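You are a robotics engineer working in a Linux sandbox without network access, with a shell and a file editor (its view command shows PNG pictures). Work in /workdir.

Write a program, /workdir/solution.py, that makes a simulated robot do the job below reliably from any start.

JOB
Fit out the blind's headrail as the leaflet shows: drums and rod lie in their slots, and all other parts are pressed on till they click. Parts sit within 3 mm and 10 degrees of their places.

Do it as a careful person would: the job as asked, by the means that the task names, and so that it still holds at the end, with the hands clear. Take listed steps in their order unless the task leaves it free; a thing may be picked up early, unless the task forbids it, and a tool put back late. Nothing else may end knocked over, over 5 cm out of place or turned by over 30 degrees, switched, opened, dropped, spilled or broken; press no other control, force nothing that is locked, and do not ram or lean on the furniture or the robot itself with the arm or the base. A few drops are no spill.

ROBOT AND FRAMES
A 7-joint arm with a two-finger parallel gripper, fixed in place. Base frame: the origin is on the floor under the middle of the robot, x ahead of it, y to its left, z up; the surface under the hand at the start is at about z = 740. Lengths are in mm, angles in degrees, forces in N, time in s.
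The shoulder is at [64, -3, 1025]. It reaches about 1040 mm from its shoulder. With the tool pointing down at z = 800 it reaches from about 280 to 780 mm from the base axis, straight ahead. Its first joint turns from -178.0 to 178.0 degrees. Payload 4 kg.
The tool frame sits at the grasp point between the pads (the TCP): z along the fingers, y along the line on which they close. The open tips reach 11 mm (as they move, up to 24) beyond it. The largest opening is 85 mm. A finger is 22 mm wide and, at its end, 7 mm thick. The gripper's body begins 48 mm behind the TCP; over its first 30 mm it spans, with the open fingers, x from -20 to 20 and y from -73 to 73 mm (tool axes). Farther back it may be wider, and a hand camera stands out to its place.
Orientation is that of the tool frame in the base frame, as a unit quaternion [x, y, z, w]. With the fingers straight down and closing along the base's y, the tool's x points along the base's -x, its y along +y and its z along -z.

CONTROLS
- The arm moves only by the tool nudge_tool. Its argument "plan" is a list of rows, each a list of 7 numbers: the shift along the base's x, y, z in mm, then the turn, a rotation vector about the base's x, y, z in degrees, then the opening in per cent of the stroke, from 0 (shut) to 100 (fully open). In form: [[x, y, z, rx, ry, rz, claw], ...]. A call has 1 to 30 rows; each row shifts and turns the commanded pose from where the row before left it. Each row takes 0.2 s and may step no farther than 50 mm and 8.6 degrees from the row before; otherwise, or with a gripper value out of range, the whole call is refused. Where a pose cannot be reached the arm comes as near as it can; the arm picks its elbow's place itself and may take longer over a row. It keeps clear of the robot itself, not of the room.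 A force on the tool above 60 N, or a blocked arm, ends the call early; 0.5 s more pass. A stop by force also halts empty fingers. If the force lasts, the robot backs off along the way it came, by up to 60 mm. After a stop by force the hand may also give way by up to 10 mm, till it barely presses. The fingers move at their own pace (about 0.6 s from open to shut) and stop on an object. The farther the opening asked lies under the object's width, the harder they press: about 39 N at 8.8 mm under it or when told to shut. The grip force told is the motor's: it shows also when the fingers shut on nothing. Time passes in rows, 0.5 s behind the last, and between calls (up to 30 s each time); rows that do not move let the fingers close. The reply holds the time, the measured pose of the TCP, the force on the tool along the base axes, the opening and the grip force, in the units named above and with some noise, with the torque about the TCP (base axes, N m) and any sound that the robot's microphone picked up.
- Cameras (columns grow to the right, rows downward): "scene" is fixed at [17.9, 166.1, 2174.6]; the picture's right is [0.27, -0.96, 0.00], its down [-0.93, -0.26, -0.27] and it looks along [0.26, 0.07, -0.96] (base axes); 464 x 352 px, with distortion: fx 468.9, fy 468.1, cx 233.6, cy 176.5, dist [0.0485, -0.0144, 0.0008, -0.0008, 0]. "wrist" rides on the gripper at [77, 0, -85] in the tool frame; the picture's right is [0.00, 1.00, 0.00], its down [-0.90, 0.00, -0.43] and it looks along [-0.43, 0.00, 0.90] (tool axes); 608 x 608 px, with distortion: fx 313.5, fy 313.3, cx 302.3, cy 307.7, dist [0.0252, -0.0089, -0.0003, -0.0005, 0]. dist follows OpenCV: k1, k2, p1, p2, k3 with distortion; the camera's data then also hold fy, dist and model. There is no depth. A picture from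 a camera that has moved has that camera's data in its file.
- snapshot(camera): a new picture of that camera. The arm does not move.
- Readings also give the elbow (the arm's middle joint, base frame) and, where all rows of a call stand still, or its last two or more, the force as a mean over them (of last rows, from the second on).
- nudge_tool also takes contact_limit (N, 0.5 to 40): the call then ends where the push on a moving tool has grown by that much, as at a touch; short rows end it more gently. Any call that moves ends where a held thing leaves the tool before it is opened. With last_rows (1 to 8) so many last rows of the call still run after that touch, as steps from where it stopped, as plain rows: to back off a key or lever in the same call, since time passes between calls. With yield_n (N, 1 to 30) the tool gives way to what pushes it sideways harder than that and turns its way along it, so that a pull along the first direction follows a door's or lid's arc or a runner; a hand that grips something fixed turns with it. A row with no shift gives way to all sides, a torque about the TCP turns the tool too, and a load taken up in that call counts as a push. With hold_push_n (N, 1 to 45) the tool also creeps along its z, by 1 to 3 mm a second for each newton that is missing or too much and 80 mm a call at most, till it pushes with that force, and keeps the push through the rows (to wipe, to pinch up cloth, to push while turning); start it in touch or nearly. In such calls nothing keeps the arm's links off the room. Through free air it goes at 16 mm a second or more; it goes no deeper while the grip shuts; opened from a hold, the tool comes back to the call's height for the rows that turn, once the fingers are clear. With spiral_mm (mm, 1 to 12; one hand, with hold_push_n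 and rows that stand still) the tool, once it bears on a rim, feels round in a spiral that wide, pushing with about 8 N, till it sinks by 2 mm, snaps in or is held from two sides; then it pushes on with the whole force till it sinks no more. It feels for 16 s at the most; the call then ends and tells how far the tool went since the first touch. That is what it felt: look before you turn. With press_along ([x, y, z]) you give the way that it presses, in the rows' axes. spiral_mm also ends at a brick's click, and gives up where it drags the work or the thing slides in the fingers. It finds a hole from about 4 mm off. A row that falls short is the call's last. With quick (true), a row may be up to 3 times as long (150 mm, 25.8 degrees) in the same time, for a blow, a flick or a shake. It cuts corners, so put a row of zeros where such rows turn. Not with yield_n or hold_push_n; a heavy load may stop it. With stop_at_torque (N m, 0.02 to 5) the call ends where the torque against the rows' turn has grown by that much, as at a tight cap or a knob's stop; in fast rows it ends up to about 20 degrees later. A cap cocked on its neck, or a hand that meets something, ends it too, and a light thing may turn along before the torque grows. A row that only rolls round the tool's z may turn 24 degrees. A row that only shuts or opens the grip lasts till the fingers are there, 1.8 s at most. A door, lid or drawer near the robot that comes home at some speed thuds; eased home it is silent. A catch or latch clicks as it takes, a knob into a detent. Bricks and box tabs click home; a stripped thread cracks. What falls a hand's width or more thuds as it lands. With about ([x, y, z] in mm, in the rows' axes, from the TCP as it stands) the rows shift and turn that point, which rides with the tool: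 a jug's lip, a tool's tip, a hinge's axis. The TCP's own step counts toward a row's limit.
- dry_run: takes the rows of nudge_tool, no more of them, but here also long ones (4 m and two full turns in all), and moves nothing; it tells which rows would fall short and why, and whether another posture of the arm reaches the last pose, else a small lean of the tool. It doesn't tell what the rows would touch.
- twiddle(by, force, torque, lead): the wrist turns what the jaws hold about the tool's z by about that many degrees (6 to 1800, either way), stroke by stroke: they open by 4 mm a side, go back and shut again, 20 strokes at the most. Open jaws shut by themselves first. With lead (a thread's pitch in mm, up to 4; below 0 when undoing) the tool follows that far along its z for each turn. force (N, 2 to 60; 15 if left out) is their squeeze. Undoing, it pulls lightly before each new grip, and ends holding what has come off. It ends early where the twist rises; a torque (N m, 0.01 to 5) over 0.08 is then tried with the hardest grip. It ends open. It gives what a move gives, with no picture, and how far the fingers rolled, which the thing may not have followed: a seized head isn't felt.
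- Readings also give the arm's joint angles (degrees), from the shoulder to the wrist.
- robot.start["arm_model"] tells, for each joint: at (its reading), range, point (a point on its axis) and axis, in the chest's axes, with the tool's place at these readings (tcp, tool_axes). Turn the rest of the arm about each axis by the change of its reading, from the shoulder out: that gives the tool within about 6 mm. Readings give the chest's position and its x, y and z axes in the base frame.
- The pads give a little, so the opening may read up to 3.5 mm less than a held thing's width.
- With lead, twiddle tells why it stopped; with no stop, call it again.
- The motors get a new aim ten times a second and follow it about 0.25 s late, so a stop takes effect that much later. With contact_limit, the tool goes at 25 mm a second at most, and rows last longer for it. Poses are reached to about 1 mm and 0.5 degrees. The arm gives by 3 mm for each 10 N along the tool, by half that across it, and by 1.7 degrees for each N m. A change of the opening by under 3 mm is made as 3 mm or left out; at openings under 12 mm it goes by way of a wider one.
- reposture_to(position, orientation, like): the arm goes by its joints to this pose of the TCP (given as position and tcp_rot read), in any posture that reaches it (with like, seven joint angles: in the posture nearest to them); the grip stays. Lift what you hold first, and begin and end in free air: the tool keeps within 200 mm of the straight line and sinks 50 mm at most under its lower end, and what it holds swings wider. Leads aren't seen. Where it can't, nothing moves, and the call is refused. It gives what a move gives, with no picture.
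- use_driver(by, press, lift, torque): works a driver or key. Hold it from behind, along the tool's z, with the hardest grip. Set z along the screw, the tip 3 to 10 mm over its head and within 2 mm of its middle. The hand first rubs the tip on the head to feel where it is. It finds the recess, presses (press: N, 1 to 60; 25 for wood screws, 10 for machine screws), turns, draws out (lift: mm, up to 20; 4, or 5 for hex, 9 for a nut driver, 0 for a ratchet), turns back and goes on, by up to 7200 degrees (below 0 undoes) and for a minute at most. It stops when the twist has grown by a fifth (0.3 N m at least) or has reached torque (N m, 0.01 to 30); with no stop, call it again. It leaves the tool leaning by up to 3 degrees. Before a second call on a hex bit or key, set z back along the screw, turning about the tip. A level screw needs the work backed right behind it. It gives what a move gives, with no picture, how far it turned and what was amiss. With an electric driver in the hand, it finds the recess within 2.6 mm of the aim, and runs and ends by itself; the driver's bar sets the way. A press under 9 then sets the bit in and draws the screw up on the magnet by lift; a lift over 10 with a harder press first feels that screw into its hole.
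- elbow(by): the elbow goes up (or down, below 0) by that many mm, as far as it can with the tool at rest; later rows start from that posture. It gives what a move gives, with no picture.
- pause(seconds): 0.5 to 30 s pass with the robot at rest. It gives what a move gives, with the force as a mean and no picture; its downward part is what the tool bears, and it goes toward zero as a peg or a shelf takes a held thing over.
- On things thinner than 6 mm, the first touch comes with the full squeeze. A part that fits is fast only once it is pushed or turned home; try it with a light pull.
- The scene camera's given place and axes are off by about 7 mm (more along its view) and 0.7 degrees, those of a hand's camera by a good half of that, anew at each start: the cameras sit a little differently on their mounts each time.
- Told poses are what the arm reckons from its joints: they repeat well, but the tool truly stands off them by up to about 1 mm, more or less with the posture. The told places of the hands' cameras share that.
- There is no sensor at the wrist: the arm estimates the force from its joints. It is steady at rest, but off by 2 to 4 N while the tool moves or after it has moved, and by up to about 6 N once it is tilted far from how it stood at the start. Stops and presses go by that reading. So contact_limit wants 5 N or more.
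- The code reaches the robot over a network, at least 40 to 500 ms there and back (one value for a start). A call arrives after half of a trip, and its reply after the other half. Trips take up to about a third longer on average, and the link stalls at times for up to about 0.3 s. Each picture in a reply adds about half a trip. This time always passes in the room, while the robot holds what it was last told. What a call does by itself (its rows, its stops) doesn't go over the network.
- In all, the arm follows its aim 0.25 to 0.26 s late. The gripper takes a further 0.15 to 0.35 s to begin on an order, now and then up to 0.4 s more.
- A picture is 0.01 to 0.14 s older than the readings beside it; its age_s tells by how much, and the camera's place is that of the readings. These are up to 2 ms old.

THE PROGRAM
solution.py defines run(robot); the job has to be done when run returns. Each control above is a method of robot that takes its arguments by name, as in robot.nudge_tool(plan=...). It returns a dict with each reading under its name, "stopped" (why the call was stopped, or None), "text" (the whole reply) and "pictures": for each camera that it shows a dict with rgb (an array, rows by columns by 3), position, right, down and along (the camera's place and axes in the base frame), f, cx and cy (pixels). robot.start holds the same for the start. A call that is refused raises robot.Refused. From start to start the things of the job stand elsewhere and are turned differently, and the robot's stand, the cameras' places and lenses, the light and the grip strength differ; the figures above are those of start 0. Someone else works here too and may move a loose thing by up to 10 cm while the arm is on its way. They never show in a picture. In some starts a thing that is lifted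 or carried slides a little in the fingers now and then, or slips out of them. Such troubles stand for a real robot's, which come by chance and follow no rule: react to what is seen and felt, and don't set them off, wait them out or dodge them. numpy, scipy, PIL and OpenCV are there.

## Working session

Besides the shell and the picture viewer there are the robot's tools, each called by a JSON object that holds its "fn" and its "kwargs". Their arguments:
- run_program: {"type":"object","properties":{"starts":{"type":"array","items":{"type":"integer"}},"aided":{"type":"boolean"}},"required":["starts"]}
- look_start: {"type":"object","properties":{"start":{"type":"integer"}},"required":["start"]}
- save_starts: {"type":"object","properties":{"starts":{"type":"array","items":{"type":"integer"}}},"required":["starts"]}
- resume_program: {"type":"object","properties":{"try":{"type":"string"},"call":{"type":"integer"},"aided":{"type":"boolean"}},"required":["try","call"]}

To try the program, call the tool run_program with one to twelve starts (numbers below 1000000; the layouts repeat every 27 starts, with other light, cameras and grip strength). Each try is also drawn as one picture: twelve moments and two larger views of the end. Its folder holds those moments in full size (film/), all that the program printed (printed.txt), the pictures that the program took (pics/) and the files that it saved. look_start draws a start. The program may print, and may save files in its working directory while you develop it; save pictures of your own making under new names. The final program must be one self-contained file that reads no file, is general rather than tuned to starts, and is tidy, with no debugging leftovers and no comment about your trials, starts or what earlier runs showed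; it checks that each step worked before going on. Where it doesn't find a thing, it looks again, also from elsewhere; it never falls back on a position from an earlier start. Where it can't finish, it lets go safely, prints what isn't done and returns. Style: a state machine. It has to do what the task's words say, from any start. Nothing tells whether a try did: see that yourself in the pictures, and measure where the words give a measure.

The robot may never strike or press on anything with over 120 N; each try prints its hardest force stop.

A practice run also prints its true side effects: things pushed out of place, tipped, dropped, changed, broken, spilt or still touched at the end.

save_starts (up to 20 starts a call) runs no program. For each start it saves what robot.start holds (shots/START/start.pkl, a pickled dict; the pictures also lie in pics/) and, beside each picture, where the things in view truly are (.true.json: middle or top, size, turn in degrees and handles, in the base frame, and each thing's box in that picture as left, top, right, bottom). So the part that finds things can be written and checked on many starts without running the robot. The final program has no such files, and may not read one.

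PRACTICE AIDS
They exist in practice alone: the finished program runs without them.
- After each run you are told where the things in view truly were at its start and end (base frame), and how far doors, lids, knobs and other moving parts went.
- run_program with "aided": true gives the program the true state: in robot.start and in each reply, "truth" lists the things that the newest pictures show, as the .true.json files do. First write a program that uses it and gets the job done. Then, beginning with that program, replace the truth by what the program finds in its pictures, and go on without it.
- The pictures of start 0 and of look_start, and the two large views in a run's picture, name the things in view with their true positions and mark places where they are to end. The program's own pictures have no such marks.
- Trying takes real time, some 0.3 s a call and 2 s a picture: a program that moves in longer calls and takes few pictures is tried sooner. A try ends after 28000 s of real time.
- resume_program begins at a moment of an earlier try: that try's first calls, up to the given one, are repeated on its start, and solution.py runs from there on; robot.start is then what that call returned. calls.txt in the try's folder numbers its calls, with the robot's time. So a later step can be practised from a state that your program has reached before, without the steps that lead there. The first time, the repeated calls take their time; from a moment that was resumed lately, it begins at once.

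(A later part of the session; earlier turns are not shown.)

```bash
cd /workdir && wc -l src/*.py && cat src/00_head.py src/10_shapes.py
```

```text
   101 src/00_head.py
   238 src/10_shapes.py
   221 src/20_view.py
   104 src/30_scene.py
   356 src/40_parts.py
    53 src/45_heights.py
   200 src/47_world.py
   181 src/50_arm.py
   100 src/55_pilot.py
   320 src/60_planner.py
   443 src/70_job.py
  2317 total
"""Fit out a blind's headrail.

The program finds the rail, calibrates the hand camera on the rail and the finger pads, and
surveys the table. It then fits the parts in the leaflet's order: each is stood upright if it
lies otherwise, taken from above, lined up with its seat by sight, put in and checked.

Lengths are in mm, angles in degrees, and poses are 4 x 4 matrices in the base frame.
The rail's frame has its origin on the table under the rail's middle, x from the TILT end to
the LOCK end and y to the back. A part's frame has the same axes when it sits in the rail, and
its origin in the middle of its underside.
"""
import collections
import enum
import functools
import itertools
from dataclasses import astuple, dataclass, replace

import cv2
import numpy as np
from numpy.linalg import inv, norm
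from scipy.spatial import ConvexHull
from scipy.spatial.transform import Rotation

TABLE = 740.0
X, Y, Z = np.eye(3)


class Trouble(Exception):
    """A step did not work out."""


# ------------------------------------------------------------------------------------ geometry

def unit(v):
    v = np.asarray(v, float)
    return v / norm(v, axis=-1, keepdims=True)


def shift(*offset):
    pose = np.eye(4)
    pose[:3, 3] = np.hstack(offset)
    return pose


def turn(vector):
    """The pose that turns by a rotation vector."""
    pose = np.eye(4)
    pose[:3, :3] = cv2.Rodrigues(np.radians(np.asarray(vector, float)))[0]
    return pose


def frame(origin, z, x):
    """The pose with this z axis and an x axis as near as possible to the given one."""
    z = unit(z)
    x = unit(x - z * np.dot(x, z))
    pose = shift(origin)
    pose[:3, :3] = np.c_[x, np.cross(z, x), z]
    return pose


def apply(pose, points):
    return np.asarray(points, float) @ pose[:3, :3].T + pose[:3, 3]


def raised(pose, height):
    return shift(0, 0, height) @ pose


def twist(step):
    """The pose for a shift and a rotation vector, given as six numbers."""
    return shift(step[:3]) @ turn(step[3:])


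def difference(start, end):
    """The shift and the rotation vector from one pose to another, in their common axes."""
    rotation = Rotation.from_matrix(end[:3, :3] @ start[:3, :3].T)
    return np.r_[end[:3, 3] - start[:3, 3], rotation.as_rotvec(degrees=True)]


def moved(pose, way):
    """A pose after a shift and a turn about its own origin, given as in difference()."""
    return shift(way[:3]) @ turned(pose, way[3:], pose[:3, 3])


def turned(pose, vector, point):
    """A pose after a turn about a point."""
    return shift(point) @ turn(vector) @ shift(-point) @ pose


def angle_between(a, b):
    return np.degrees(np.arccos(np.clip(np.dot(unit(a), unit(b)), -1, 1)))


def span(low, high, step):
    """Evenly spaced values from low to high, at most a step apart."""
    return np.linspace(low, high, int(np.ceil((high - low) / step - 1e-9)) + 1)


def grid(*axes):
    return np.stack(np.meshgrid(*axes, indexing='ij'), -1).reshape(-1, len(axes))


# -------------------------------------------------------------------------------------- shapes

def prism(profile, low, high, axis=0):
    """A convex profile drawn out along an axis, as its two rings of corners."""
    profile = np.array(profile, float)
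    return np.array([np.insert(profile, axis, end, axis=1) for end in (low, high)])


def box(x0, x1, y0, y1, z0, z1):
    return prism([(y0, z0), (y1, z0), (y1, z1), (y0, z1)], x0, x1)


def ring(radius, a=0.0, b=0.0, sides=8):
    """A regular polygon whose sides lie at this distance from the point (a, b)."""
    angles = (np.arange(sides) + 0.5) * 2 * np.pi / sides
    return np.c_[np.cos(angles), np.sin(angles)] * radius / np.cos(np.pi / sides) + [a, b]


def mirrored(pieces, axis):
    return list(pieces) + [piece * (1 - 2 * np.eye(3)[axis]) for piece in pieces]


def sides_of(loop):
    return list(zip(loop, np.roll(loop, -1, axis=0)))


class Shape:
    """A union of convex prisms. Marks are painted outlines; trim is round and has another colour."""

    def __init__(self, pieces, step=1.5, marks=(), trim=()):
        self.body, self.trim, self.marks, self.step = pieces, list(trim), marks, step
        self.pieces = self.body + self.trim
        self.corners = np.vstack([piece.reshape(-1, 3) for piece in self.pieces])
        self.centre = (self.corners.min(0) + self.corners.max(0)) / 2
        self.radius = norm(self.corners - self.centre, axis=1).max()

    def planes(self):
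        return [np.unique(ConvexHull(piece.reshape(-1, 3)).equations.round(5), axis=0)
                for piece in self.pieces]

    def sample(self, segments):
        points, ways = [np.empty((0, 3))], [np.empty((0, 3))]
        for a, b in segments:
            length = norm(b - a)
            if length > 1.5:
                count = max(1, int(length / self.step))
                points.append(a + np.outer((np.arange(count) + 0.5) / count, b - a))
                ways.append(np.tile((b - a) / length, (count, 1)))
        return np.vstack(points), np.vstack(ways)

    def edges(self):
        """Points along the creases and marks, and the edges' directions there."""
        points, ways = self.sample([segment for a, b in self.body
                                    for segment in sides_of(a) + sides_of(b) + list(zip(a, b))])
        u = unit(np.cross(ways, [0.3, 0.5, 0.81]))
        v = np.cross(ways, u)
        filled = np.mean([self.contains(points + 0.2 * (np.cos(a) * u + np.sin(a) * v))
                          for a in np.arange(24) * np.pi / 12 + 0.01], axis=0)
        crease = (abs(filled - 0.5) > 0.07) & (filled < 0.9)
        painted, along = self.sample([side for mark in self.marks for side in sides_of(mark)])
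        return np.vstack([points[crease], painted]), np.vstack([ways[crease], along])

    def skin(self, step):
        """Points all over the pieces' faces, about a step apart."""
        points = []
        for a, b in self.pieces:
            middle = a.mean(0)
            rims = [np.vstack([np.linspace(p, q, int(norm(q - p) / step) + 2)[:-1] for p, q in
                               sides_of(middle + (a - middle) * scale)])
                    for scale in 1 - np.arange(0, 1, step / norm(a - middle, axis=1).max())]
            way = b[0] - a[0]
            points += [rims[0] + way * t for t in span(0, 1, step / norm(way))]
            points += [rim + way * t for rim in rims[1:] for t in (0, 1)]
        return np.vstack(points)

    def surface(self):
        """Points spread evenly over the outside, and the outward normals there."""
        points, normals = [], []
        for piece, planes in zip(self.pieces, self.planes):
            for plane in planes:
                face = frame(-plane[:3] * plane[3], plane[:3], np.array([0.99, 0.1, 0.1]))
                flat = apply(inv(face), piece.reshape(-1, 3))
                spots = apply(face, grid(*[np.arange(flat[:, k].min() + 0.5, flat[:, k].max(), self.step)
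                                           for k in (0, 1)], [0]))
                spots = spots[(spots @ planes[:, :3].T + planes[:, 3]).max(1, initial=-1) < 0.01]
                spots = spots[~self.contains(spots + 0.1 * plane[:3])]
                points.append(spots)
                normals.append(np.tile(plane[:3], (len(spots), 1)))
        return np.vstack(points), np.vstack(normals)

    def daylight(self):
        """Directions all round, and how much light each point of the surface gets from each."""
        points, normals = self.surface
        ways = unit(np.array([w for w in grid(*[(-1, -0.4, 0.4, 1)] * 3) if abs(w).max() == 1]))
        return ways, np.array([np.maximum(normals @ way, 0) * ~self.hides(points, 1e4 * way) for way in ways])

    def contains(self, points):
        return np.any([(points @ p[:, :3].T + p[:, 3]).max(1) < 0 for p in self.planes], axis=0)

    def hides(self, points, eye):
        """Which points the shape hides from an eye, all in the shape's frame."""
        length = norm(eye - points, axis=1)
        ways = (eye - points) / length[:, None]
        hidden = np.zeros(len(points), bool)
        near = norm(np.cross(self.centre - points, ways), axis=1) < self.radius
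        points, ways, length = points[near], ways[near], length[near]
        for planes in self.planes if near.any() else ():
            rate = planes[:, :3] @ ways.T
            rate[abs(rate) < 1e-9] = 1e-9
            reach = -(planes[:, :3] @ points.T + planes[:, 3:] + 0.02) / rate
            enter = np.where(rate < 0, reach, 0).max(0)
            hidden[near] |= enter + 0.02 < np.where(rate > 0, reach, length).min(0)
        return hidden


def cradle_shape():
    horn = prism([(8.2, 14.4), (24.35, 14.4), (24.35, 30.1), (9.5, 30.1), (8.2, 28)], 13.55, 17)
    wall = [box(13.55, 17, -24.35, 24.35, 3.6, 14.4)] + mirrored([horn], 1)
    return Shape([box(-17, 17, -24.35, 24.35, 0, 3.6)] + mirrored(wall, 0))


def gear_shape():
    foot = [(-23.2, 0), (23.2, 0), (24.5, 1.2), (24.5, 18.7), (-24.5, 18.7), (-24.5, 1.2)]
    cheek = [(3.5, 18.7), (24.5, 18.7), (24.5, 46), (5.05, 46), (3.5, 44)]
    return Shape([prism(foot, -14.95, 14.95), box(-14.95, -10.3, -3.5, 3.5, 18.7, 44.8)]
                 + mirrored([prism(cheek, -14.95, 14.95)], 1))


def lock_shape():
    return Shape([box(-15.9, 15.9, -24.35, 24.35, 0, 29.9)]
                 + mirrored([box(-15.9, 15.9, 12.8, 24.35, 29.9, 45.7)], 1),
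                 trim=mirrored([prism(ring(4, 8, 38.2), -12.8, 12.8, 1)], 0))


def drum_shape():
    def slotted(r, low, high):
        flat = max(r * np.tan(np.pi / 8), 3.6)
        half = np.add([(3.5, -r), (flat, -r), (r, -flat), (r, flat), (flat, r), (3.5, r)], (0, 13.5))
        return mirrored([prism(half, low, high)], 1) + [box(low, high, -3.5, 3.5, 13.5 - r, 10.4)]
    return Shape(slotted(13.5, -12.5, 12.5) + mirrored(slotted(7.5, 12.5, 19), 0))


def clip_shape():
    leg = [(15.3, 0), (16.8, 0), (16.8, 18.25), (13.95, 18.25), (13.95, 1.8)]
    return Shape([box(-11.9, 11.9, -16.8, 16.8, 18.25, 21), box(-11.9, 11.9, -5.9, 5.9, 21, 32.65)]
                 + mirrored([prism(leg, -11.9, 11.9)], 1))


def brace_shape():
    plate = [(-22.7, 0), (22.7, 0), (24.8, 1.9), (24.8, 47.55), (-24.8, 47.55), (-24.8, 1.9)]
    return Shape([prism(plate, -6.9, 6.9)])


def hook_shape():
    leg = [(2.95, 0), (4.9, 0), (4.9, 18), (1.8, 18), (1.8, 1.45)]
    return Shape([box(-9.9, 9.9, -4.9, 4.9, 18, 29.7), box(-9.9, 9.9, -17.95, -4.9, 0, 2.9),
                  box(-9.9, 9.9, -17.95, -15.1, 2.9, 10.75)] + mirrored([prism(leg, -9.9, 9.9)], 1))


RAIL_END, RAIL_INSIDE, RAIL_OUTSIDE, RAIL_FLOOR, RAIL_TOP = 280, 25.8, 28.4, 18, 56.8
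DRUM_SEATS, GEAR_SEAT, LOCK_SEAT = (-155, 0, 155), -222, 223.5
BRACE_SEATS, HOOK_SEATS = (-269, 269), (-195, -50, 195)
ROD_STORE = (0, 107, 16)        # where the rod lies when it is on its rests


def rail_shape():
    """The rail with its ribs and labels, in its holders."""
    pieces = [box(-RAIL_END, RAIL_END, -RAIL_OUTSIDE, RAIL_OUTSIDE, 15, RAIL_FLOOR)]
    pieces += mirrored([box(-RAIL_END, RAIL_END, RAIL_INSIDE, RAIL_OUTSIDE, RAIL_FLOOR, RAIL_TOP)], 1)
    holder = [box(105, 155, -65, 65, 0, 15)] + mirrored([box(105, 155, RAIL_OUTSIDE, 40, 15, 26)], 1)
    pieces += mirrored(holder, 0)
    labels = []
    for seats, half, label in ((DRUM_SEATS, 17, 17), ((GEAR_SEAT,), 15, 15),
                               ((LOCK_SEAT,), 16, 15.5), (BRACE_SEATS, 7, None)):
        for x in seats:
            rib = box(half + 0.4, half + 3, -12, 12, RAIL_FLOOR, RAIL_FLOOR + 7)
            pieces += [piece + X * x for piece in mirrored([rib], 0)]
            if label:
                labels.append(np.array([(x + side * label, RAIL_INSIDE - 0.1, z) for side, z
                                        in ((-1, 41), (1, 41), (1, 53.8), (-1, 53.8))]))
    rib = box(11.4, 13.2, -RAIL_OUTSIDE - 2.5, -RAIL_OUTSIDE, 38, RAIL_TOP)
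    pieces += [piece + X * x for x in HOOK_SEATS for piece in mirrored([rib], 0)]
    return Shape(pieces, 3.5, labels)


RAIL = rail_shape()
RESTS = Shape(mirrored([box(142, 158, 90, 130, 0, 16)], 0) + [box(-142, 142, 118, 130, 0, 8)], 3.5)
LEAFLET = Shape([prism([(0, 0), (150, 263), (300, 0)], -211, 211)], 8)
LEAFLET_SPACE = Shape([prism([(-12, 0), (138, 275), (310, 275), (310, 0)], -222, 222)])


# ------------------------------------------------------------------------------------- gripper

def tip_depth(opening):
    """How far the finger tips stand beyond the TCP."""
    return np.sqrt(57.5 ** 2 - (opening / 2 - 5.7) ** 2) - 33.6


def pad_pieces(opening):
    tip = tip_depth(opening)
    face = np.add([(-11, -37.4), (11, -37.4), (11, -3.4), (8, 0), (-8, 0), (-11, -3.4)], (0, tip))
    return mirrored([prism(face, opening / 2, opening / 2 + 6.8, 1)], 1)


def finger_pieces(opening):
    at = (opening / 2, tip_depth(opening))
    back = np.add([(6.8, -7), (12.5, -13), (14, -21), (6.8, -21)], at)
    knuckle = np.add([(6.8, -20), (14, -20), (30, -46), (6.8, -46)], at)
    return pad_pieces(opening) + mirrored([prism(back, -8, 8), prism(knuckle, -11, 11)], 1)


def link_pieces(opening):
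    y, tip = opening / 2, tip_depth(opening)
    inner = [(y + 1, tip - 38), (y + 14, tip - 38), (y + 14, tip - 48), (22, -84), (4, -80)]
    outer = [(y + 14, tip - 38), (y + 32, tip - 46), (63 + y / 5, -58 - y / 2), (62 + y / 5, -94), (22, -94)]
    return mirrored([prism(inner, -20, 20), prism(outer, -15, 15)], 1) + [prism(ring(38), -140, -62, 2)]


WRIST_AND_CAMERAS = Shape([prism(ring(48), -360, -140, 2), box(38, 102, -25, 25, -125, -70),
                           box(40, 95, -50, 50, -190, -135)])


@functools.lru_cache(maxsize=None)
def gripper_shape(opening):
    """The gripper in the tool's frame."""
    return Shape(finger_pieces(opening) + link_pieces(opening) + WRIST_AND_CAMERAS.pieces[:1])


@functools.lru_cache(maxsize=None)
def gripper_skin(opening):
    """Points on the fingers, and points on the rest of the hand."""
    return (Shape(finger_pieces(opening)).skin(3),
            np.vstack([Shape(link_pieces(opening)).skin(6), WRIST_AND_CAMERAS.skin(14)]))
```

```bash
cd /workdir && cat src/60_planner.py
```

```text
# ------------------------------------------------------------------------------------ planning

@dataclass(eq=False)
class Grip:
    tool: np.ndarray            # the tool's pose in the part's frame
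    width: float
    cost: float
    flat: bool                  # the pads lie on flat faces; in a mere pinch the part may turn


@dataclass(frozen=True)
class Room:
    """How much room a grip is to have, and what it costs to make do with that."""
    slack: float                # how much wider than the part the fingers open
    margin: float               # from the fingers' sides to other things
    under: float                # from their tips down to other things
    cost: float = 0.0


ROOMS = Room(16, 4, 2.5), Room(9, 2, 2, 2.0), Room(6, 1, 1.5, 6.0)
RAIL_ROOMS = Room(6, 2.5, 3.2), Room(6, 1, 3.2, 2.0)
LEAST_ROOM = Room(5, 0.5, 1.2)


@dataclass(eq=False)
class Plan:
    """How to take a part, and the pose to bring it to: its seat, or a place on the table."""
    part: Part
    grip: Grip
    room: Room
    target: np.ndarray
    seat: tuple = None
    path: list = ()             # of the tool from the grip to the target, if it can go straight
    cost: float = 0.0


def section(shape, axes):
    """Lines through a shape along the y of some axes, a mm apart: their x and z, and the y at
    which they enter and leave."""
    corners = apply(inv(axes), shape.corners)
    low, high = corners.min(0) + 0.4, corners.max(0) - 0.4
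    lines = grid(span(low[0], high[0], 1), [0], span(low[2], high[2], 1))
    first, last = np.full(len(lines), np.inf), np.full(len(lines), -np.inf)
    for planes in shape.planes:
        planes = planes @ axes
        rate = np.where(abs(planes[:, 1]) < 1e-9, 1e-9, planes[:, 1])
        reach = -(lines @ planes[:, :3].T + planes[:, 3]) / rate
        enter, leave = reach[:, rate < 0].max(1), reach[:, rate > 0].min(1)
        hit = enter < leave
        first[hit], last[hit] = np.minimum(first, enter)[hit], np.maximum(last, leave)[hit]
    return lines[first < last][:, ::2], first[first < last], last[first < last]


def find_grips(kind, axes, flat):
    """The sound grips on a part with the tool's axes given in its frame, and their mirror images."""
    lines, first, last = section(kind.shape, axes)
    weight = apply(inv(axes), kind.weight_centre)[::2]
    top, bottom, found = lines[:, 1].min(), lines[:, 1].max(), []
    for x, tip in itertools.product(weight[0] + np.arange(-60, 61, 2),
                                    np.arange(top + 4, min(top + 36, bottom + 5), 1.5)):
        aside, behind = abs(lines[:, 0] - x), tip - lines[:, 1]
        swept, pad = (aside < 12.5) & (behind > -1.5), (aside < 10.5) & (behind > 0.5)
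        if pad.sum() < 25:
            continue
        low, high = first[swept].min(), last[swept].max()
        if flat:
            touch = lines[pad & (first < low + 0.2) & (last > high - 0.2)]
            if len(touch) < 25 or norm(touch.std(0)) < 3:
                continue
            cost = max(14 - np.sqrt(len(touch)), 0) / 2 + max(8 - norm(touch.std(0)), 0)
        else:
            sides = lines[pad & (first < low + 0.7)], lines[pad & (last > high - 0.7)]
            if min(map(len, sides)) < 5:
                continue
            touch = np.array([side.mean(0) for side in sides])
            slant = norm(touch[0] - touch[1]) / (high - low)
            if slant > 0.45 or abs(touch[:, 0] - x).max() > 9 or high - low > 68:
                continue
            cost = 10 * slant + 30 / np.sqrt(pad.sum())
        cost += 0.25 * abs(touch[:, 0].mean() - x) + 0.1 * norm(touch.mean(0) - weight)
        found.append(Grip(axes @ shift(x, (low + high) / 2, tip - tip_depth(high - low)), high - low, cost, flat))
    return found, [Grip(grip.tool @ turn(Z * 180), grip.width, grip.cost, flat) for grip in found]


def grip_axes(axis, angle):
    """Tool axes that close along one of a part's axes and point at an angle round it."""
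    closing, along = np.eye(3)[axis], np.eye(3)[axis - 1]
    return turn(closing * angle) @ frame(np.zeros(3), along, np.cross(closing, along))


@functools.lru_cache(maxsize=None)
def flat_grips(kind, axis, angle):
    return find_grips(kind, grip_axes(axis, angle), True)


def turns_left(up):
    """How often a part that rests with this axis up has to be turned over to stand upright."""
    return int((angle_between(up, Z) + 80) // 90)


class Site:
    """The room for the hand round a part in some pose."""

    def __init__(self, world, part, pose):
        self.pose, middle = pose, apply(pose, part.kind.shape.centre)
        self.others = world.heights(middle, 700, 0.5, without=part)
        self.own = Heights([(part.kind.shape, pose)], middle, 2 * part.kind.shape.radius + 20, 0.5)

    def has_room(self, grip, room):
        """Whether the hand keeps off other things, shut and open."""
        tool = self.pose @ grip.tool
        if not above_table(tool, grip.width):
            return False
        fingers, rest = gripper_skin(round(grip.width + room.slack))
        return (self.others.gap(apply(tool, fingers), room.margin) > room.under
                and self.others.gap(apply(tool, gripper_skin(round(grip.width))[0]), room.margin) > room.under
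                and self.others.gap(apply(tool, rest), room.margin + 2) > room.under + 2)

    def admits(self, grip, room):
        """Whether the hand can come down to a grip and shut."""
        return self.has_room(grip, room) and self.own.gap(
            apply(self.pose @ grip.tool, np.vstack(gripper_skin(round(grip.width + room.slack)))), 1) > 1


def above_table(tool, width):
    """Whether the hand keeps off the bare table."""
    fingers, rest = (shape.corners @ tool[2, :3] for shape in (gripper_shape(round(width)), WRIST_AND_CAMERAS))
    return tool[2, 3] + min(fingers.min() - 2, rest.min() - 8) > TABLE


@dataclass(eq=False)
class Way:
    """Grips with the same axes, for bringing a part to its seat or to a pose on the bare table."""
    cost: float
    grips: list
    pose: np.ndarray
    seat: Site = None
    room: Room = None

    def admits(self, grip):
        return self.seat.admits(grip, self.room) if self.seat else above_table(self.pose @ grip.tool, grip.width)


class Planner:
    """Chooses grips, and places to turn parts over."""

    FITTING = {0: 0, 10: 1, 20: 2, 30: 3}                           # the cost of each lean of the hand
    SHIFTING = {0: 0, 15: 1, 30: 2, 45: 3, 60: 4}
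    TURNING = {25: 0, 30: 0.5, 20: 1.5, 60: 1.5, 65: 1.5, 70: 3}
    SWING = 2                                                       # its strain, see straight_carry()
    HANDLING = 10                                                   # the cost of setting a part down once more

    def __init__(self, world, kinematics):
        self.world, self.kinematics = world, kinematics

    def strain(self, tool):
        return self.kinematics.posture(raised(tool, 80), [tool])[1]

    def straight_carry(self, start, end):
        """A straight path up from one pose of the tool and down to another, and its strain.
        Where there is none, the arm has to swing from one posture into another."""
        lifted = raised(start, 80)
        options = [(path, self.kinematics.posture(lifted, path)[1]) for path in
                   ([start, lifted, *path, end] for path in straight_paths(lifted, raised(end, 80)))]
        path, strain = min(options, key=lambda option: option[1] + 0.01 * len(option[0]))
        return (path, strain) if strain < 1.4 else ([start], self.SWING + max(self.strain(start), self.strain(end)))

    def plans(self, part, seat):
        """Ways to get a part into its seat, or else nearer to that, best first."""
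        site = Site(self.world, part, part.pose)
        yield from self.feasible(part, site, seat, [*self.fittings(part, seat), *self.turnings(part)])
        yield from self.feasible(part, site, seat, self.pinches(part))

    def flat_ways(self, part, axis, leans):
        """The lists of grips along one of a part's axes, with the cost of their lean."""
        level = min(range(0, 360, 5), key=lambda angle: (part.pose @ grip_axes(axis, angle))[2, 2])
        for lean in {*leans, *(-lean for lean in leans)} if abs(part.up[axis]) < 0.6 else ():
            for grips in flat_grips(part.kind, axis, (level + lean) % 360):
                yield leans[abs(lean)], grips

    def fittings(self, part, seat):
        for symmetry in part.kind.symmetries if part.up[2] > 0.8 and not part.rough else ():
            place = Site(self.world, part, self.world.rail @ shift(seat) @ symmetry)
            for axis, room in itertools.product((0, 1), RAIL_ROOMS):
                for cost, grips in self.flat_ways(part, axis, self.FITTING):
                    yield Way(cost + room.cost, [g for g in grips if g.tool[2, 2] < -0.8], place.pose, place, room)

    def turnings(self, part):
        for up in part.kind.ups:
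            leans = self.SHIFTING if angle_between(up, part.up) < 50 else self.TURNING
            if turns_left(up) < turns_left(part.up) + (leans is self.SHIFTING):
                for axis in np.flatnonzero(abs(up) < 0.05):
                    for cost, grips in self.flat_ways(part, axis, leans):
                        yield Way(cost + self.HANDLING * (1 + turns_left(up)), grips,
                                  raised(part.kind.resting(up), TABLE))

    def pinches(self, part):
        lowest = apply(part.pose, part.kind.shape.corners)[:, 2].min()
        rest = shift(-part.middle[:2], TABLE - lowest) @ part.pose
        for yaw, lean in itertools.product(range(0, 180, 15), (0, 15, -15, 30, -30, 50, -50)):
            tool = shift(-self.world.rail[:3, 3]) @ self.world.rail @ turn(Z * yaw) @ turn(Y * (180 + lean))
            for grips in find_grips(part.kind, inv(shift(-part.pose[:3, 3]) @ part.pose) @ tool, False):
                yield Way(abs(lean) / 15, grips, rest)

    def feasible(self, part, site, seat, ways):
        """A plan for each way that has a grip with room at both ends and is in reach, best first."""
        options = [(way.cost + grip.cost + room.cost, way, grip, room)
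                   for way in ways for grip in way.grips for room in ROOMS]
        settled, waiting = set(), []
        for cost, way, grip, room in sorted(options, key=lambda option: option[0]):
            while waiting and waiting[0].cost < cost:
                yield waiting.pop(0)
            if way not in settled and way.admits(grip) and site.admits(grip, room):
                settled.add(way)
                if max(self.strain(place.pose @ grip.tool) for place in (site, way.seat) if place) > 1.6:
                    continue
                target = way.pose if way.seat else self.free_place(part, grip, way.pose)
                if target is not None:
                    path, strain = self.straight_carry(part.pose @ grip.tool, target @ grip.tool)
                    waiting.append(Plan(part, grip, room, target, way.seat and seat, path, cost + 3 * strain))
                    waiting.sort(key=lambda plan: plan.cost)
        yield from waiting

    def still_suits(self, plan, grip):
        """Whether a part that is held like this can go to the plan's target."""
        tool, part = plan.target @ grip.tool, plan.part
        if self.strain(tool) > 2:
            return False
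        if plan.seat:
            return tool[2, 2] < -0.8 and Site(self.world, part, plan.target).has_room(grip, LEAST_ROOM)
        things = self.world.heights(tool[:3, 3], 800, 2, without=part, floor=TABLE - 20)
        hand = apply(tool, np.vstack(gripper_skin(round(grip.width + ROOMS[0].slack))))
        return (above_table(raised(tool, 1.5), grip.width) and things.gap(hand, 4) > 2 and
                (part.kind is ROD or things.gap(apply(plan.target, part.kind.shape.skin(6)), 6) > 0))

    def set_down(self, part, grip):
        """A plan for leaving a part that is in the fingers on the table, or None."""
        def cost(up):
            return 60 * turns_left(up) + angle_between(up, -grip.tool[:3, 2])

        for up in sorted(part.kind.ups, key=cost):
            rest = raised(part.kind.resting(up), TABLE)
            if above_table(rest @ grip.tool, grip.width) or part.kind is ROD:
                target = self.free_place(part, grip, rest)
                if target is not None:
                    return Plan(part, grip, ROOMS[0], target)
        return None

    def sidestep(self, part):
        """The small level step that takes a part farthest from anything that it could catch on."""
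        things = self.world.heights(part.middle, 160, 0.5, without=part)
        outline = apply(part.pose, part.kind.shape.skin(3))
        steps = grid((0, -2.5, 2.5), (0, -2.5, 2.5), [0])
        return steps[np.argmax([min(things.elbow_room(outline + step).min(), 4) for step in steps])][:2]

    def open_ways(self, part):
        """Level ways that take a part away from other things and into easy reach, best first."""
        things, ground = self.world.heights(part.middle, 800, 1, without=part), self.world.ground()
        outline, found = apply(part.pose, part.kind.shape.skin(3)), []
        for angle in range(0, 360, 20):
            way = turn(Z * angle)[:3, 0] * 60
            rooms = [things.elbow_room(outline + share * way).min() for share in span(0, 1, 0.1)]
            before, after = (norm((ground - spot)[:, :2], axis=1).min() for spot in (part.middle, part.middle + way))
            if min(rooms) >= min(rooms[0], 4) - 1 and after < max(before, 20):
                found.append((0.5 * max(abs(norm((part.middle + way)[:2]) - 550) - 100, 0) - min(rooms[-1], 50), way))
        return [way for _, way in sorted(found, key=lambda option: option[0])]

    def drags(self, part):
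        """Poses in which the shut fingers touch a part's top, each with a way to draw it along."""
        site, (fingers, rest) = Site(self.world, part, part.pose), gripper_skin(0)
        weight = apply(part.pose, part.kind.weight_centre)
        for way, lean, heading, roll in itertools.product(
                self.open_ways(part)[:4], (0, 20, 40, 55), range(0, 360, 30), range(0, 360, 90)):
            tool = shift(weight) @ turn(Z * heading) @ turn(Y * (180 + lean)) @ turn(Z * roll) @ shift(0, 0, -tip_depth(0))
            tool = raised(tool, -site.own.gap(apply(tool, fingers), 0))
            hand, end = apply(tool, np.vstack([fingers, rest])), shift(way) @ tool
            if (min(site.others.gap(hand + share * way, 3) for share in span(0, 1, 0.2)) > 2
                    and self.kinematics.posture(raised(tool, 60), [tool, end])[1] < 1.5):
                yield tool, way

    def next_grips(self, kind, rest):
        """The best grips for turning over a part that rests like this on a bare table."""
        found = []
        for way in self.turnings(Part(kind, rest)):
            if turns_left(way.pose[2, :3]) < turns_left(rest[2, :3]):
                found += [min(((way.cost + grip.cost, grip) for grip in way.grips if way.admits(grip)
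                               and above_table(rest @ grip.tool, grip.width)),
                              key=lambda option: option[0], default=(np.inf, None))]
        return [grip for cost, grip in sorted(found, key=lambda option: option[0])[:2] if grip]

    def free_place(self, part, grip, rest):
        """A pose on the table where the hand can leave a part and take it up again, or None."""
        rail = self.world.rail
        if part.kind is ROD:
            return rail @ shift(ROD_STORE) @ turn(Z * 180 * (part.pose[:3, 0] @ rail[:3, 0] < 0))
        things = self.world.heights(rail[:3, 3], 1800, 3, without=part, floor=TABLE - 20)
        spots = self.world.ground()
        free = things.elbow_room(spots)
        cost = (0.04 * norm(spots - part.middle, axis=1) - np.minimum(free, 80)
                + 0.15 * np.maximum(abs(norm(spots[:, :2], axis=1) - 550) - 100, 0))

        def suits(pose, grip):
            tool = pose @ grip.tool
            hand = apply(tool, np.vstack(gripper_skin(round(grip.width + ROOMS[0].slack))))
            return self.kinematics.within_reach(tool) and things.gap(hand, 12) > 12 and self.strain(tool) < 0.6

        onward, tried, found = self.next_grips(part.kind, rest), [], []
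        heading = (part.pose @ grip.tool)[:3, 1]
        for spot in spots[[k for k in np.argsort(cost) if free[k] > 45]]:
            if len(tried) < 60 and len(found) < 40 and all(norm(spot - other) > 35 for other in tried):
                tried.append(spot)
                poses = [shift(spot[:2], 0) @ turn(Z * yaw) @ rest for yaw in range(0, 360, 20)]
                for pose in sorted(poses, key=lambda pose: -(pose @ grip.tool)[:3, 1] @ heading):
                    if suits(pose, grip) and (not onward or any(suits(pose, other) for other in onward)):
                        if self.straight_carry(part.pose @ grip.tool, pose @ grip.tool)[1] < 0.9:
                            return pose
                        found.append(pose)
        return found[0] if found else None
```

```bash
cd /workdir && cat src/70_job.py
```

```text
# ------------------------------------------------------------------------------ state machine

class State(enum.Enum):
    """Each state is a method of Job, which returns the next state or raises Trouble."""
    FIND_RAIL = 'find_rail'
    SURVEY = 'survey'
    CHOOSE = 'choose'
    SEARCH = 'search'
    EXAMINE = 'examine'
    APPROACH = 'approach'
    GRASP = 'grasp'
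    CARRY = 'carry'
    SET_DOWN = 'set_down'
    DRAG = 'drag'
    LINE_UP = 'line_up'
    INSERT = 'insert'
    VERIFY = 'verify'
    RECOVER = 'recover'
    GIVE_UP = 'give_up'
    PARK = 'park'
    DONE = 'done'


class Job:
    TROUBLES_PER_SEAT = 14
    DITHER = ((0, 0), (-0.8, 0), (0.8, 0), (-1.6, 0), (0, 1), (0, -1), (1.6, 0),
              (-0.9, 1), (-0.9, -1), (-2.4, 0))      # along the tool's x and y

    def __init__(self, robot):
        self.arm, self.world = Arm(robot), World()
        self.pilot, self.planner = Pilot(self.arm, self.world), Planner(self.world, self.arm.kinematics)
        pictures = robot.start['pictures']
        self.views = [View(pictures['scene']), View(pictures['wrist'], self.arm.mount, self.arm.opening)]
        self.kind = self.seat = self.part = self.plan = self.goal = self.width = self.offsets = None
        self.lost_at = None         # where a part slipped out, or was not found by the fingers
        self.held = None            # the pose in the tool's frame of the part in the hand
        self.sure = True            # whether that pose can be trusted
        self.troubles = collections.Counter()       # for each seat
        self.bad_spots = []         # where parts lay that gave trouble
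        self.empty_spots = []       # where the part in question was looked for in vain
        self.clicks = 0             # how many had been heard before the part went in

    def run(self):
        state = State.FIND_RAIL
        while state is not State.DONE:
            try:
                state = getattr(self, state.value)()
            except (Trouble, self.arm.robot.Refused) as trouble:
                print(f'{self.kind.name if self.kind else "start"}: {trouble}')
                self.troubles[self.seat] += 1
                self.bad_spots += [self.part.middle] if self.part else []
                state = State.RECOVER if self.tries < self.TROUBLES_PER_SEAT else State.GIVE_UP

    @property
    def tries(self):
        return self.troubles[self.seat]

    def troubles_with(self, part):
        return sum(norm(part.middle - spot) < 20 for spot in self.bad_spots)

    @property
    def load(self):
        """Points on the part in the hand."""
        return apply(self.held, self.kind.shape.skin(6)) if self.held is not None else Pilot.NOTHING

    @property
    def swaying_load(self):
        return np.vstack([apply(turn(Y * tilt), self.load) for tilt in (-8, 8)])

    # ---- getting to know the table

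    def find_rail(self):
        world, (scene, first) = self.world, self.views[:2]
        locate_pads([first])
        world.rail = search_rail(self.views)
        if world.rail is None:
            heading = turn(Z * (0, 45, -45, 90, -90)[self.tries % 5])
            self.views += filter(None, [self.pilot.look_at(apply(heading, [550, 0, TABLE]), 550)])
            raise Trouble('the rail is not in sight')
        view = self.pilot.look_at(apply(world.rail, [0, 60, 0]), 500, leans=(15, 0, 30))
        if view is None:
            raise Trouble('there is no view of the rail')
        yaws = [world.rail @ turn(Z * yaw) for yaw in span(-2.4, 2.4, 0.4)]
        rail = seek([first, view], RAIL, yaws, grid(span(-40, 40, 2.5), span(-40, 40, 2.5), [0]))
        world.rail, support = calibrate([first, view], rail)
        if support.mean() < 0.4:
            self.views.append(view)
            raise Trouble('what was taken for the rail is something else')
        leaflet = search_leaflet([scene, first, view], world.rail @ shift(0, 285, 0), 450, 165, 45, 10)
        world.leaflet = search_leaflet([view], leaflet, 30, 30, 5, 2)
        self.views = [view, first]
        return State.SURVEY

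    def survey(self):
        world, views = self.world, []
        for x, y, side in ((-420, -150, 0), (-140, -150, 90), (140, -150, -90), (420, -150, 0),
                           (420, 150, 0), (140, 110, 0), (-140, 110, 0), (-420, 150, 0)):
            turns = sorted((0, 40, -40, 90, -90), key=lambda yaw: abs(yaw - side))
            views += filter(None, [self.pilot.look_at(apply(world.rail, [x, y, 0]), 330, turns=turns)])
        world.rail, _ = calibrate(self.views + views, world.rail)
        world.learn_wood(self.views + views)
        world.locate_rod(self.views[:1] + views)
        for view in views:
            world.observe(view)
        return State.CHOOSE

    def choose(self):
        if not self.world.open_seats():
            return State.PARK
        (self.kind, self.seat), self.part = self.world.open_seats()[0], None
        parts = self.world.loose(self.kind)
        if not parts or self.world.missing(self.kind) and self.tries < 8:
            return State.SEARCH
        place = apply(self.world.rail, self.seat)
        self.part = min(parts, key=lambda part: (
            not self.world.on_rail(part.middle), self.troubles_with(part), part.match.edges < 0.55,
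            turns_left(part.up), norm(part.middle - place)))
        return State.APPROACH if self.part.examined else State.EXAMINE

    def search(self):
        """Look all over the table, and then into the rail, for missing parts of the kind that is next."""
        world, kind, side = self.world, self.kind, (0, 90, -90)[self.tries % 3]
        spots, distance = grid(span(-540, 540, 220), span(-200, 340, 180), [0]), 300
        if kind is ROD:
            spots, distance = grid((0, -150, 150), (100, -100), [0]), 480
        spots = apply(world.rail, spots)
        while len(spots) and world.missing(kind):
            nearest = norm(spots - self.arm.pose[:3, 3], axis=1).argmin()
            turns = sorted((0, 40, -40, 90, -90), key=lambda yaw: abs(yaw - side))
            self.take_in(self.pilot.look_at(spots[nearest], distance, turns=turns))
            spots = np.delete(spots, nearest, axis=0)
        for x in (0,) if kind is ROD else (-200, 0, 200):
            if world.missing(kind):
                self.search_rail(apply(world.rail, [x, 0, 0]))
        if world.missing(kind):
            raise Trouble('one is not to be seen')
        return State.CHOOSE

    def take_in(self, view):
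        if view and self.kind is ROD:
            self.world.locate_rod([view])
        elif view:
            self.world.observe(view)

    def search_rail(self, spot):
        if self.kind is ROD:
            self.world.locate_rod_in_rail(self.look_at_slots(), span(-20, 20, 4), 0.5 - 0.01 * self.tries)
        elif view := self.look_along_rail(np.r_[spot[:2], TABLE + RAIL_FLOOR], 240, (0, 15, -15)):
            self.world.suspect(view, self.kind, spot, self.empty_spots)

    def look_at_slots(self):
        """Close views of the places of the rod's ends."""
        ends = apply(self.world.rail @ shift(ROD.seats[0]), [-180 * X, 180 * X])
        views = [self.pilot.look_at(end, 170, leans=(25, 35, 15)) for end in ends]
        if None in views:
            raise Trouble('there is no view of its slots')
        return views

    def look_along_rail(self, target, distance, leans):
        """A view in which the rail's walls hide nothing between them, or None."""
        way = self.world.rail[:3, 0] * np.sign(self.world.rail[:3, 0] @ self.arm.pose[:3, 0])
        return self.pilot.look_at(target, distance, turns=(0, 180), leans=leans, way=way)

    def examine(self):
        """Take a close look at the chosen part from two sides, to tell how it lies."""
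        world, part = self.world, self.part
        if part.kind is ROD:
            ends = apply(part.pose, [-190 * X, 190 * X])
            views = [self.pilot.look_at(part.middle, 420, leans=(35, 20)),
                     *(self.pilot.look_at(end, 210) for end in ends)]
            part = world.locate_rod([view for view in views if view])
            if part is None or part.match.edges < 0.5:
                raise Trouble('it is not where it was seen')
            part.examined = True
            return State.CHOOSE
        turns, views = np.roll((0, 90, -90, 40, -40), -self.tries).tolist(), []
        for leans in ((-15, 0, -30, 15), (30, 45, 15, 0)):
            view = world.on_rail(part.middle) and self.look_along_rail(part.middle, 185, (leans[0] + 5 * (self.tries % 2),))
            views += filter(None, [view or self.pilot.look_at(part.middle, 185, turns=turns, leans=leans)])
        if not views or not world.study(part, views):
            self.empty_spots.append(part.middle)
            for view in views:
                world.observe(view)
            raise Trouble('it does not lie where it was seen')
        return State.CHOOSE

    # ---- taking a part

    def approach(self):
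        """Choose a grip, go over the part, and see that it still lies as planned."""
        arm, world, part = self.arm, self.world, self.part
        failed = self.troubles_with(part) // 2
        for self.plan in itertools.islice(self.planner.plans(part, self.seat), failed, failed + 6):
            tool = part.pose @ self.plan.grip.tool
            arm.set_fingers(self.plan.grip.width + self.plan.room.slack)
            if self.pilot.travel(self.pilot.over(tool), self.plan.path):
                break
        else:
            return State.DRAG
        before = part.pose
        world.observe(arm.look())
        if part not in world.parts or norm(difference(before, part.pose) * [1, 1, 1, 0.5, 0.5, 0.5]) > 5:
            raise Trouble('it has moved')
        if not Site(world, part, part.pose).admits(self.plan.grip, replace(LEAST_ROOM, slack=self.plan.room.slack)):
            raise Trouble('something is in the way')
        return State.GRASP

    def grasp(self):
        arm, part, grip = self.arm, self.part, self.plan.grip
        tool = part.pose @ grip.tool
        arm.align(tool)
        arm.move(self.pilot.over(tool, clearance=6, floor=TABLE), pace=12)
        arm.move(tool, pace=4, contact_limit=10)
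        if norm(difference(arm.pose, tool)[:3]) > 2:
            part.examined = False
            raise Trouble('the fingers met something on their way down')
        arm.set_fingers(0)
        if not -3 < arm.opening - grip.width < 3 if grip.flat else arm.opening < 4:
            arm.set_fingers(grip.width + self.plan.room.slack)
            self.world.parts.remove(part)
            self.lost_at = part.middle
            raise Trouble('the fingers did not shut on it as planned')
        error = difference(np.eye(4), inv(arm.pose) @ tool)
        self.width, self.held = arm.opening, twist(error * [1, 0, 1, 0, 1, 0]) @ inv(grip.tool)
        self.sure, self.offsets = not part.rough, itertools.cycle(self.DITHER)
        self.world.parts.remove(part)
        arm.step(3, pace=1.5)
        arm.move(shift(self.planner.sidestep(part), 3) @ arm.aim, pace=2)
        self.pilot.rise(self.swaying_load)
        self.check_hold()
        return State.CARRY

    def check_hold(self):
        if self.arm.stopped:
            self.arm.run([np.zeros(6)] * 4)
        if self.arm.opening < min(0.5 * self.width, 3.5):
            self.lost_at, self.held = apply(self.arm.pose @ self.held, self.kind.shape.centre), None
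            raise Trouble('it slipped out of the fingers')

    def track(self):
        """See whether the part has slid in the fingers. Returns the view. Small changes are left
        out, since the part showed better on the table than it does between the pads."""
        self.check_hold()
        view = self.arm.look()
        evidence = self.world.evidence(view)
        seen = evidence.held_part(Part(self.kind, view.tool @ self.held), self.world.near(view.eye))
        middle = self.held @ shift(self.kind.shape.centre)
        change = difference(np.eye(4), inv(view.tool @ middle) @ seen.pose @ shift(self.kind.shape.centre))
        if self.kind is ROD:        # its ends are out of sight
            change *= [0, 1, 1, 0, 0, 1]
        if seen.match.edges > 0.45 and (norm(change[:3]) > 1.7 or norm(change[3:]) > 4):
            self.held = middle @ twist(change) @ shift(-self.kind.shape.centre)
        self.sure &= seen.match.edges > self.kind.least_edges - 0.03 * self.tries
        return view

    def grip_as_it_is(self):
        return Grip(inv(self.held), self.width, 0, self.plan.grip.flat)

    def plan_holds(self):
        return (self.sure or not self.plan.seat) and self.planner.still_suits(self.plan, self.grip_as_it_is())

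    def carry(self):
        """Take the part over its target. If the grip no longer suits that, choose another."""
        for attempt in range(4):
            tool = self.plan.target @ inv(self.held)
            arrived = self.pilot.travel(self.pilot.over(tool, self.swaying_load), [tool], self.swaying_load)
            self.check_hold()
            if not arrived:
                raise Trouble('the hand cannot get to where it is to go')
            view = self.track()
            self.world.observe(view, [(self.kind.shape, view.tool @ self.held)])
            if not self.plan_holds() and (self.plan.seat or attempt < 2):
                self.troubles[self.seat] += bool(self.plan.seat)
                self.plan_set_down()
            elif norm(difference(tool, self.plan.target @ inv(self.held))[3:]) < 15:
                return State.LINE_UP if self.plan.seat else State.SET_DOWN
        raise Trouble('it keeps moving in the fingers')

    def plan_set_down(self):
        self.plan = self.planner.set_down(Part(self.kind, self.arm.pose @ self.held), self.grip_as_it_is())
        if self.plan is None:
            raise Trouble('there is no place to set it down')

    def let_go(self, slack):
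        """Open the fingers and go up. The part stays where it is."""
        self.check_hold()
        self.part = Part(self.kind, self.arm.pose @ self.held, self.part.match)
        self.world.parts.append(self.part)
        self.held = None
        self.arm.set_fingers(self.width + slack)
        self.arm.step(10, pace=4)
        self.pilot.rise()

    def set_down(self):
        arm, target = self.arm, self.plan.target
        tool = target @ inv(self.held)
        arm.align(tool)
        if arm.move(raised(tool, 6), pace=5, contact_limit=9):
            arm.move(raised(tool, -1.5), pace=1.5, contact_limit=6)
        if arm.pose[2, 3] - tool[2, 3] > (15 if self.sure else 45):
            raise Trouble('it touched down too early')
        self.let_go(ROOMS[0].slack)
        self.part.pose = shift((self.part.middle - apply(target, self.kind.shape.centre)) * [1, 1, 0]) @ target
        self.world.observe(arm.look())
        return State.CHOOSE

    def drag(self):
        """Draw a part that the fingers cannot get round into the open, with their tips on its top."""
        arm, part = self.arm, self.part
        arm.set_fingers(0)
        for tool, way in itertools.islice(self.planner.drags(part), 4):
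            if self.pilot.travel(self.pilot.over(tool), [tool, shift(way) @ tool]):
                if arm.move(raised(tool, 8), pace=8, contact_limit=9):
                    arm.move(raised(tool, -4), pace=1.5, contact_limit=6)
                    arm.step(-1.5)
                    arm.move(shift(way) @ arm.aim, pace=4, contact_limit=20)
                    part.pose = shift(way) @ part.pose
                break
        part.examined = False
        raise Trouble('the hand cannot get round it')

    # ---- fitting it

    def rail_as_seen(self, view, held=()):
        """The rail's pose, fitted to its nearest edges, which makes up for the arm's small errors."""
        others = [*self.world.bodies()[3:], *held]
        return fit([view], RAIL, self.world.rail, (1, 1, 0.5, 0.05, 0.05, 0.1), self.world.rail, others,
                   (4, 3, 2, 1.5), 260)[0]

    def line_up(self):
        """Bring the part just over its seat, by sight."""
        arm, world = self.arm, self.world
        seat = inv(world.rail) @ self.plan.target
        self.goal = self.plan.target @ inv(self.held)
        for _ in range(3):
            arm.align(self.goal)
            arm.move(self.pilot.over(self.goal, self.load, 7, TABLE), pace=5, rest=1, contact_limit=10)
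            view = self.track()
            if not self.plan_holds():
                raise Trouble('it has moved in the fingers')
            self.goal = self.rail_as_seen(view, [(self.kind.shape, view.tool @ self.held)]) @ seat @ inv(self.held)
            if norm(difference(arm.pose, self.goal)[[0, 1, 3, 4, 5]]) < 1.5:
                break
        return State.INSERT

    def insert(self):
        """Lower the part into its seat. Where it catches, try a little aside."""
        arm, axes = self.arm, frame(np.zeros(3), Z, self.goal[:3, 0])[:3, :2]
        self.clicks, idle, held = arm.clicks, arm.force[2], self.held
        for offset in itertools.islice(self.offsets, len(self.DITHER)):
            goal = shift(axes @ offset) @ self.goal
            arm.align(goal)
            if self.lower(goal) and (not self.kind.pressed or self.press(idle)):
                self.let_go(RAIL_ROOMS[0].slack)
                return State.VERIFY
            arm.step(5, pace=2.5)
            self.track()
            if self.held is not held:
                raise Trouble('it has moved in the fingers')
        self.sure &= self.kind is not ROD       # it may have slid along itself
        raise Trouble('it does not go in')

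    def lower(self, goal):
        """Go down until the part touches something. Tells whether it is as good as home."""
        arm = self.arm
        if arm.aim[2, 3] < goal[2, 3] + 16 or arm.move(raised(goal, 14), pace=3, contact_limit=8):
            arm.move(raised(goal, -1), pace=1.5, contact_limit=7)
        self.check_hold()
        return arm.pose[2, 3] - goal[2, 3] < 4.5

    def press(self, idle):
        """Press down bit by bit until it clicks, then ease off. Tells whether the part is fast."""
        arm, top, pushed = self.arm, self.arm.pose[2, 3], 0
        while arm.clicks == self.clicks and arm.force[2] - idle < 38 and pushed < 24 and not (pushed and arm.stopped):
            arm.run([[0, 0, -1, 0, 0, 0]] * 2 + [np.zeros(6)] * 2)
            pushed += 2
        if pushed:
            arm.run([[0, 0, (pushed - top + arm.pose[2, 3]) / 2, 0, 0, 0]] * 2 + [np.zeros(6)] * 2)
        return arm.clicks > self.clicks or not arm.step(8, pace=1.5, contact_limit=8)

    def verify(self):
        """See that the part lies in its seat. A click vouches for one that is hard to see."""
        part, target = self.part, self.plan.target
        if part.kind is ROD:
            self.world.locate_rod_in_rail(self.look_at_slots())
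        elif self.lies_at(part, target, self.arm.look()) or self.arm.clicks > self.clicks:
            part.pose, part.seat, self.empty_spots = target, self.seat, []
        if (self.kind, self.seat) in self.world.open_seats():
            raise Trouble('it does not lie in its seat')
        return State.CHOOSE

    def lies_at(self, part, target, view):
        shape, world = part.kind.shape, self.world
        expected = self.rail_as_seen(view) @ inv(world.rail) @ target
        seen, support = fit([view], shape, expected, (1.5, 1.5, 1.5, 3, 3, 3), target, world.near(part.middle, part), (4, 3, 2, 1.5))
        off = norm(apply(seen, shape.corners) - apply(expected, shape.corners), axis=1).max()
        return off < 4.5 and support.sum() > 0.45 * len(support) + 5

    # ---- when something has gone wrong, and at the end

    def recover(self):
        if self.world.leaflet is None:
            return State.FIND_RAIL
        if self.held is not None:
            self.check_hold()
        self.pilot.rise(self.swaying_load)
        if self.held is not None:
            self.track()
            if self.plan is None or self.tries % 3 == 0 or not self.plan.seat:
                self.plan_set_down()
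            return State.CARRY
        if self.lost_at is not None:
            spot, self.lost_at, known = self.lost_at, None, self.world.loose(self.kind)
            self.take_in(self.pilot.look_at(np.r_[spot[:2], TABLE], 480 if self.kind is ROD else 280))
            if self.world.on_rail(spot) and set(self.world.loose(self.kind)) <= set(known):
                self.search_rail(spot)
        return State.CHOOSE

    def give_up(self):
        """Leave what the hand holds on the table, or else on whatever is under it."""
        print('Not done:', ', '.join(kind.name for kind, _ in self.world.open_seats()))
        if self.held is not None:
            try:
                self.pilot.rise(self.swaying_load)
                self.plan_set_down()
                self.carry()
                self.set_down()
            except Trouble:
                if self.held is not None:
                    self.arm.step(TABLE - apply(self.arm.aim, self.load)[:, 2].min(), pace=5, contact_limit=8)
                    self.arm.set_fingers(self.width + RAIL_ROOMS[0].slack)
        return State.PARK

    def park(self):
        self.pilot.rise()
        self.arm.step(60)
        return State.DONE


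def run(robot):
    Job(robot).run()
```

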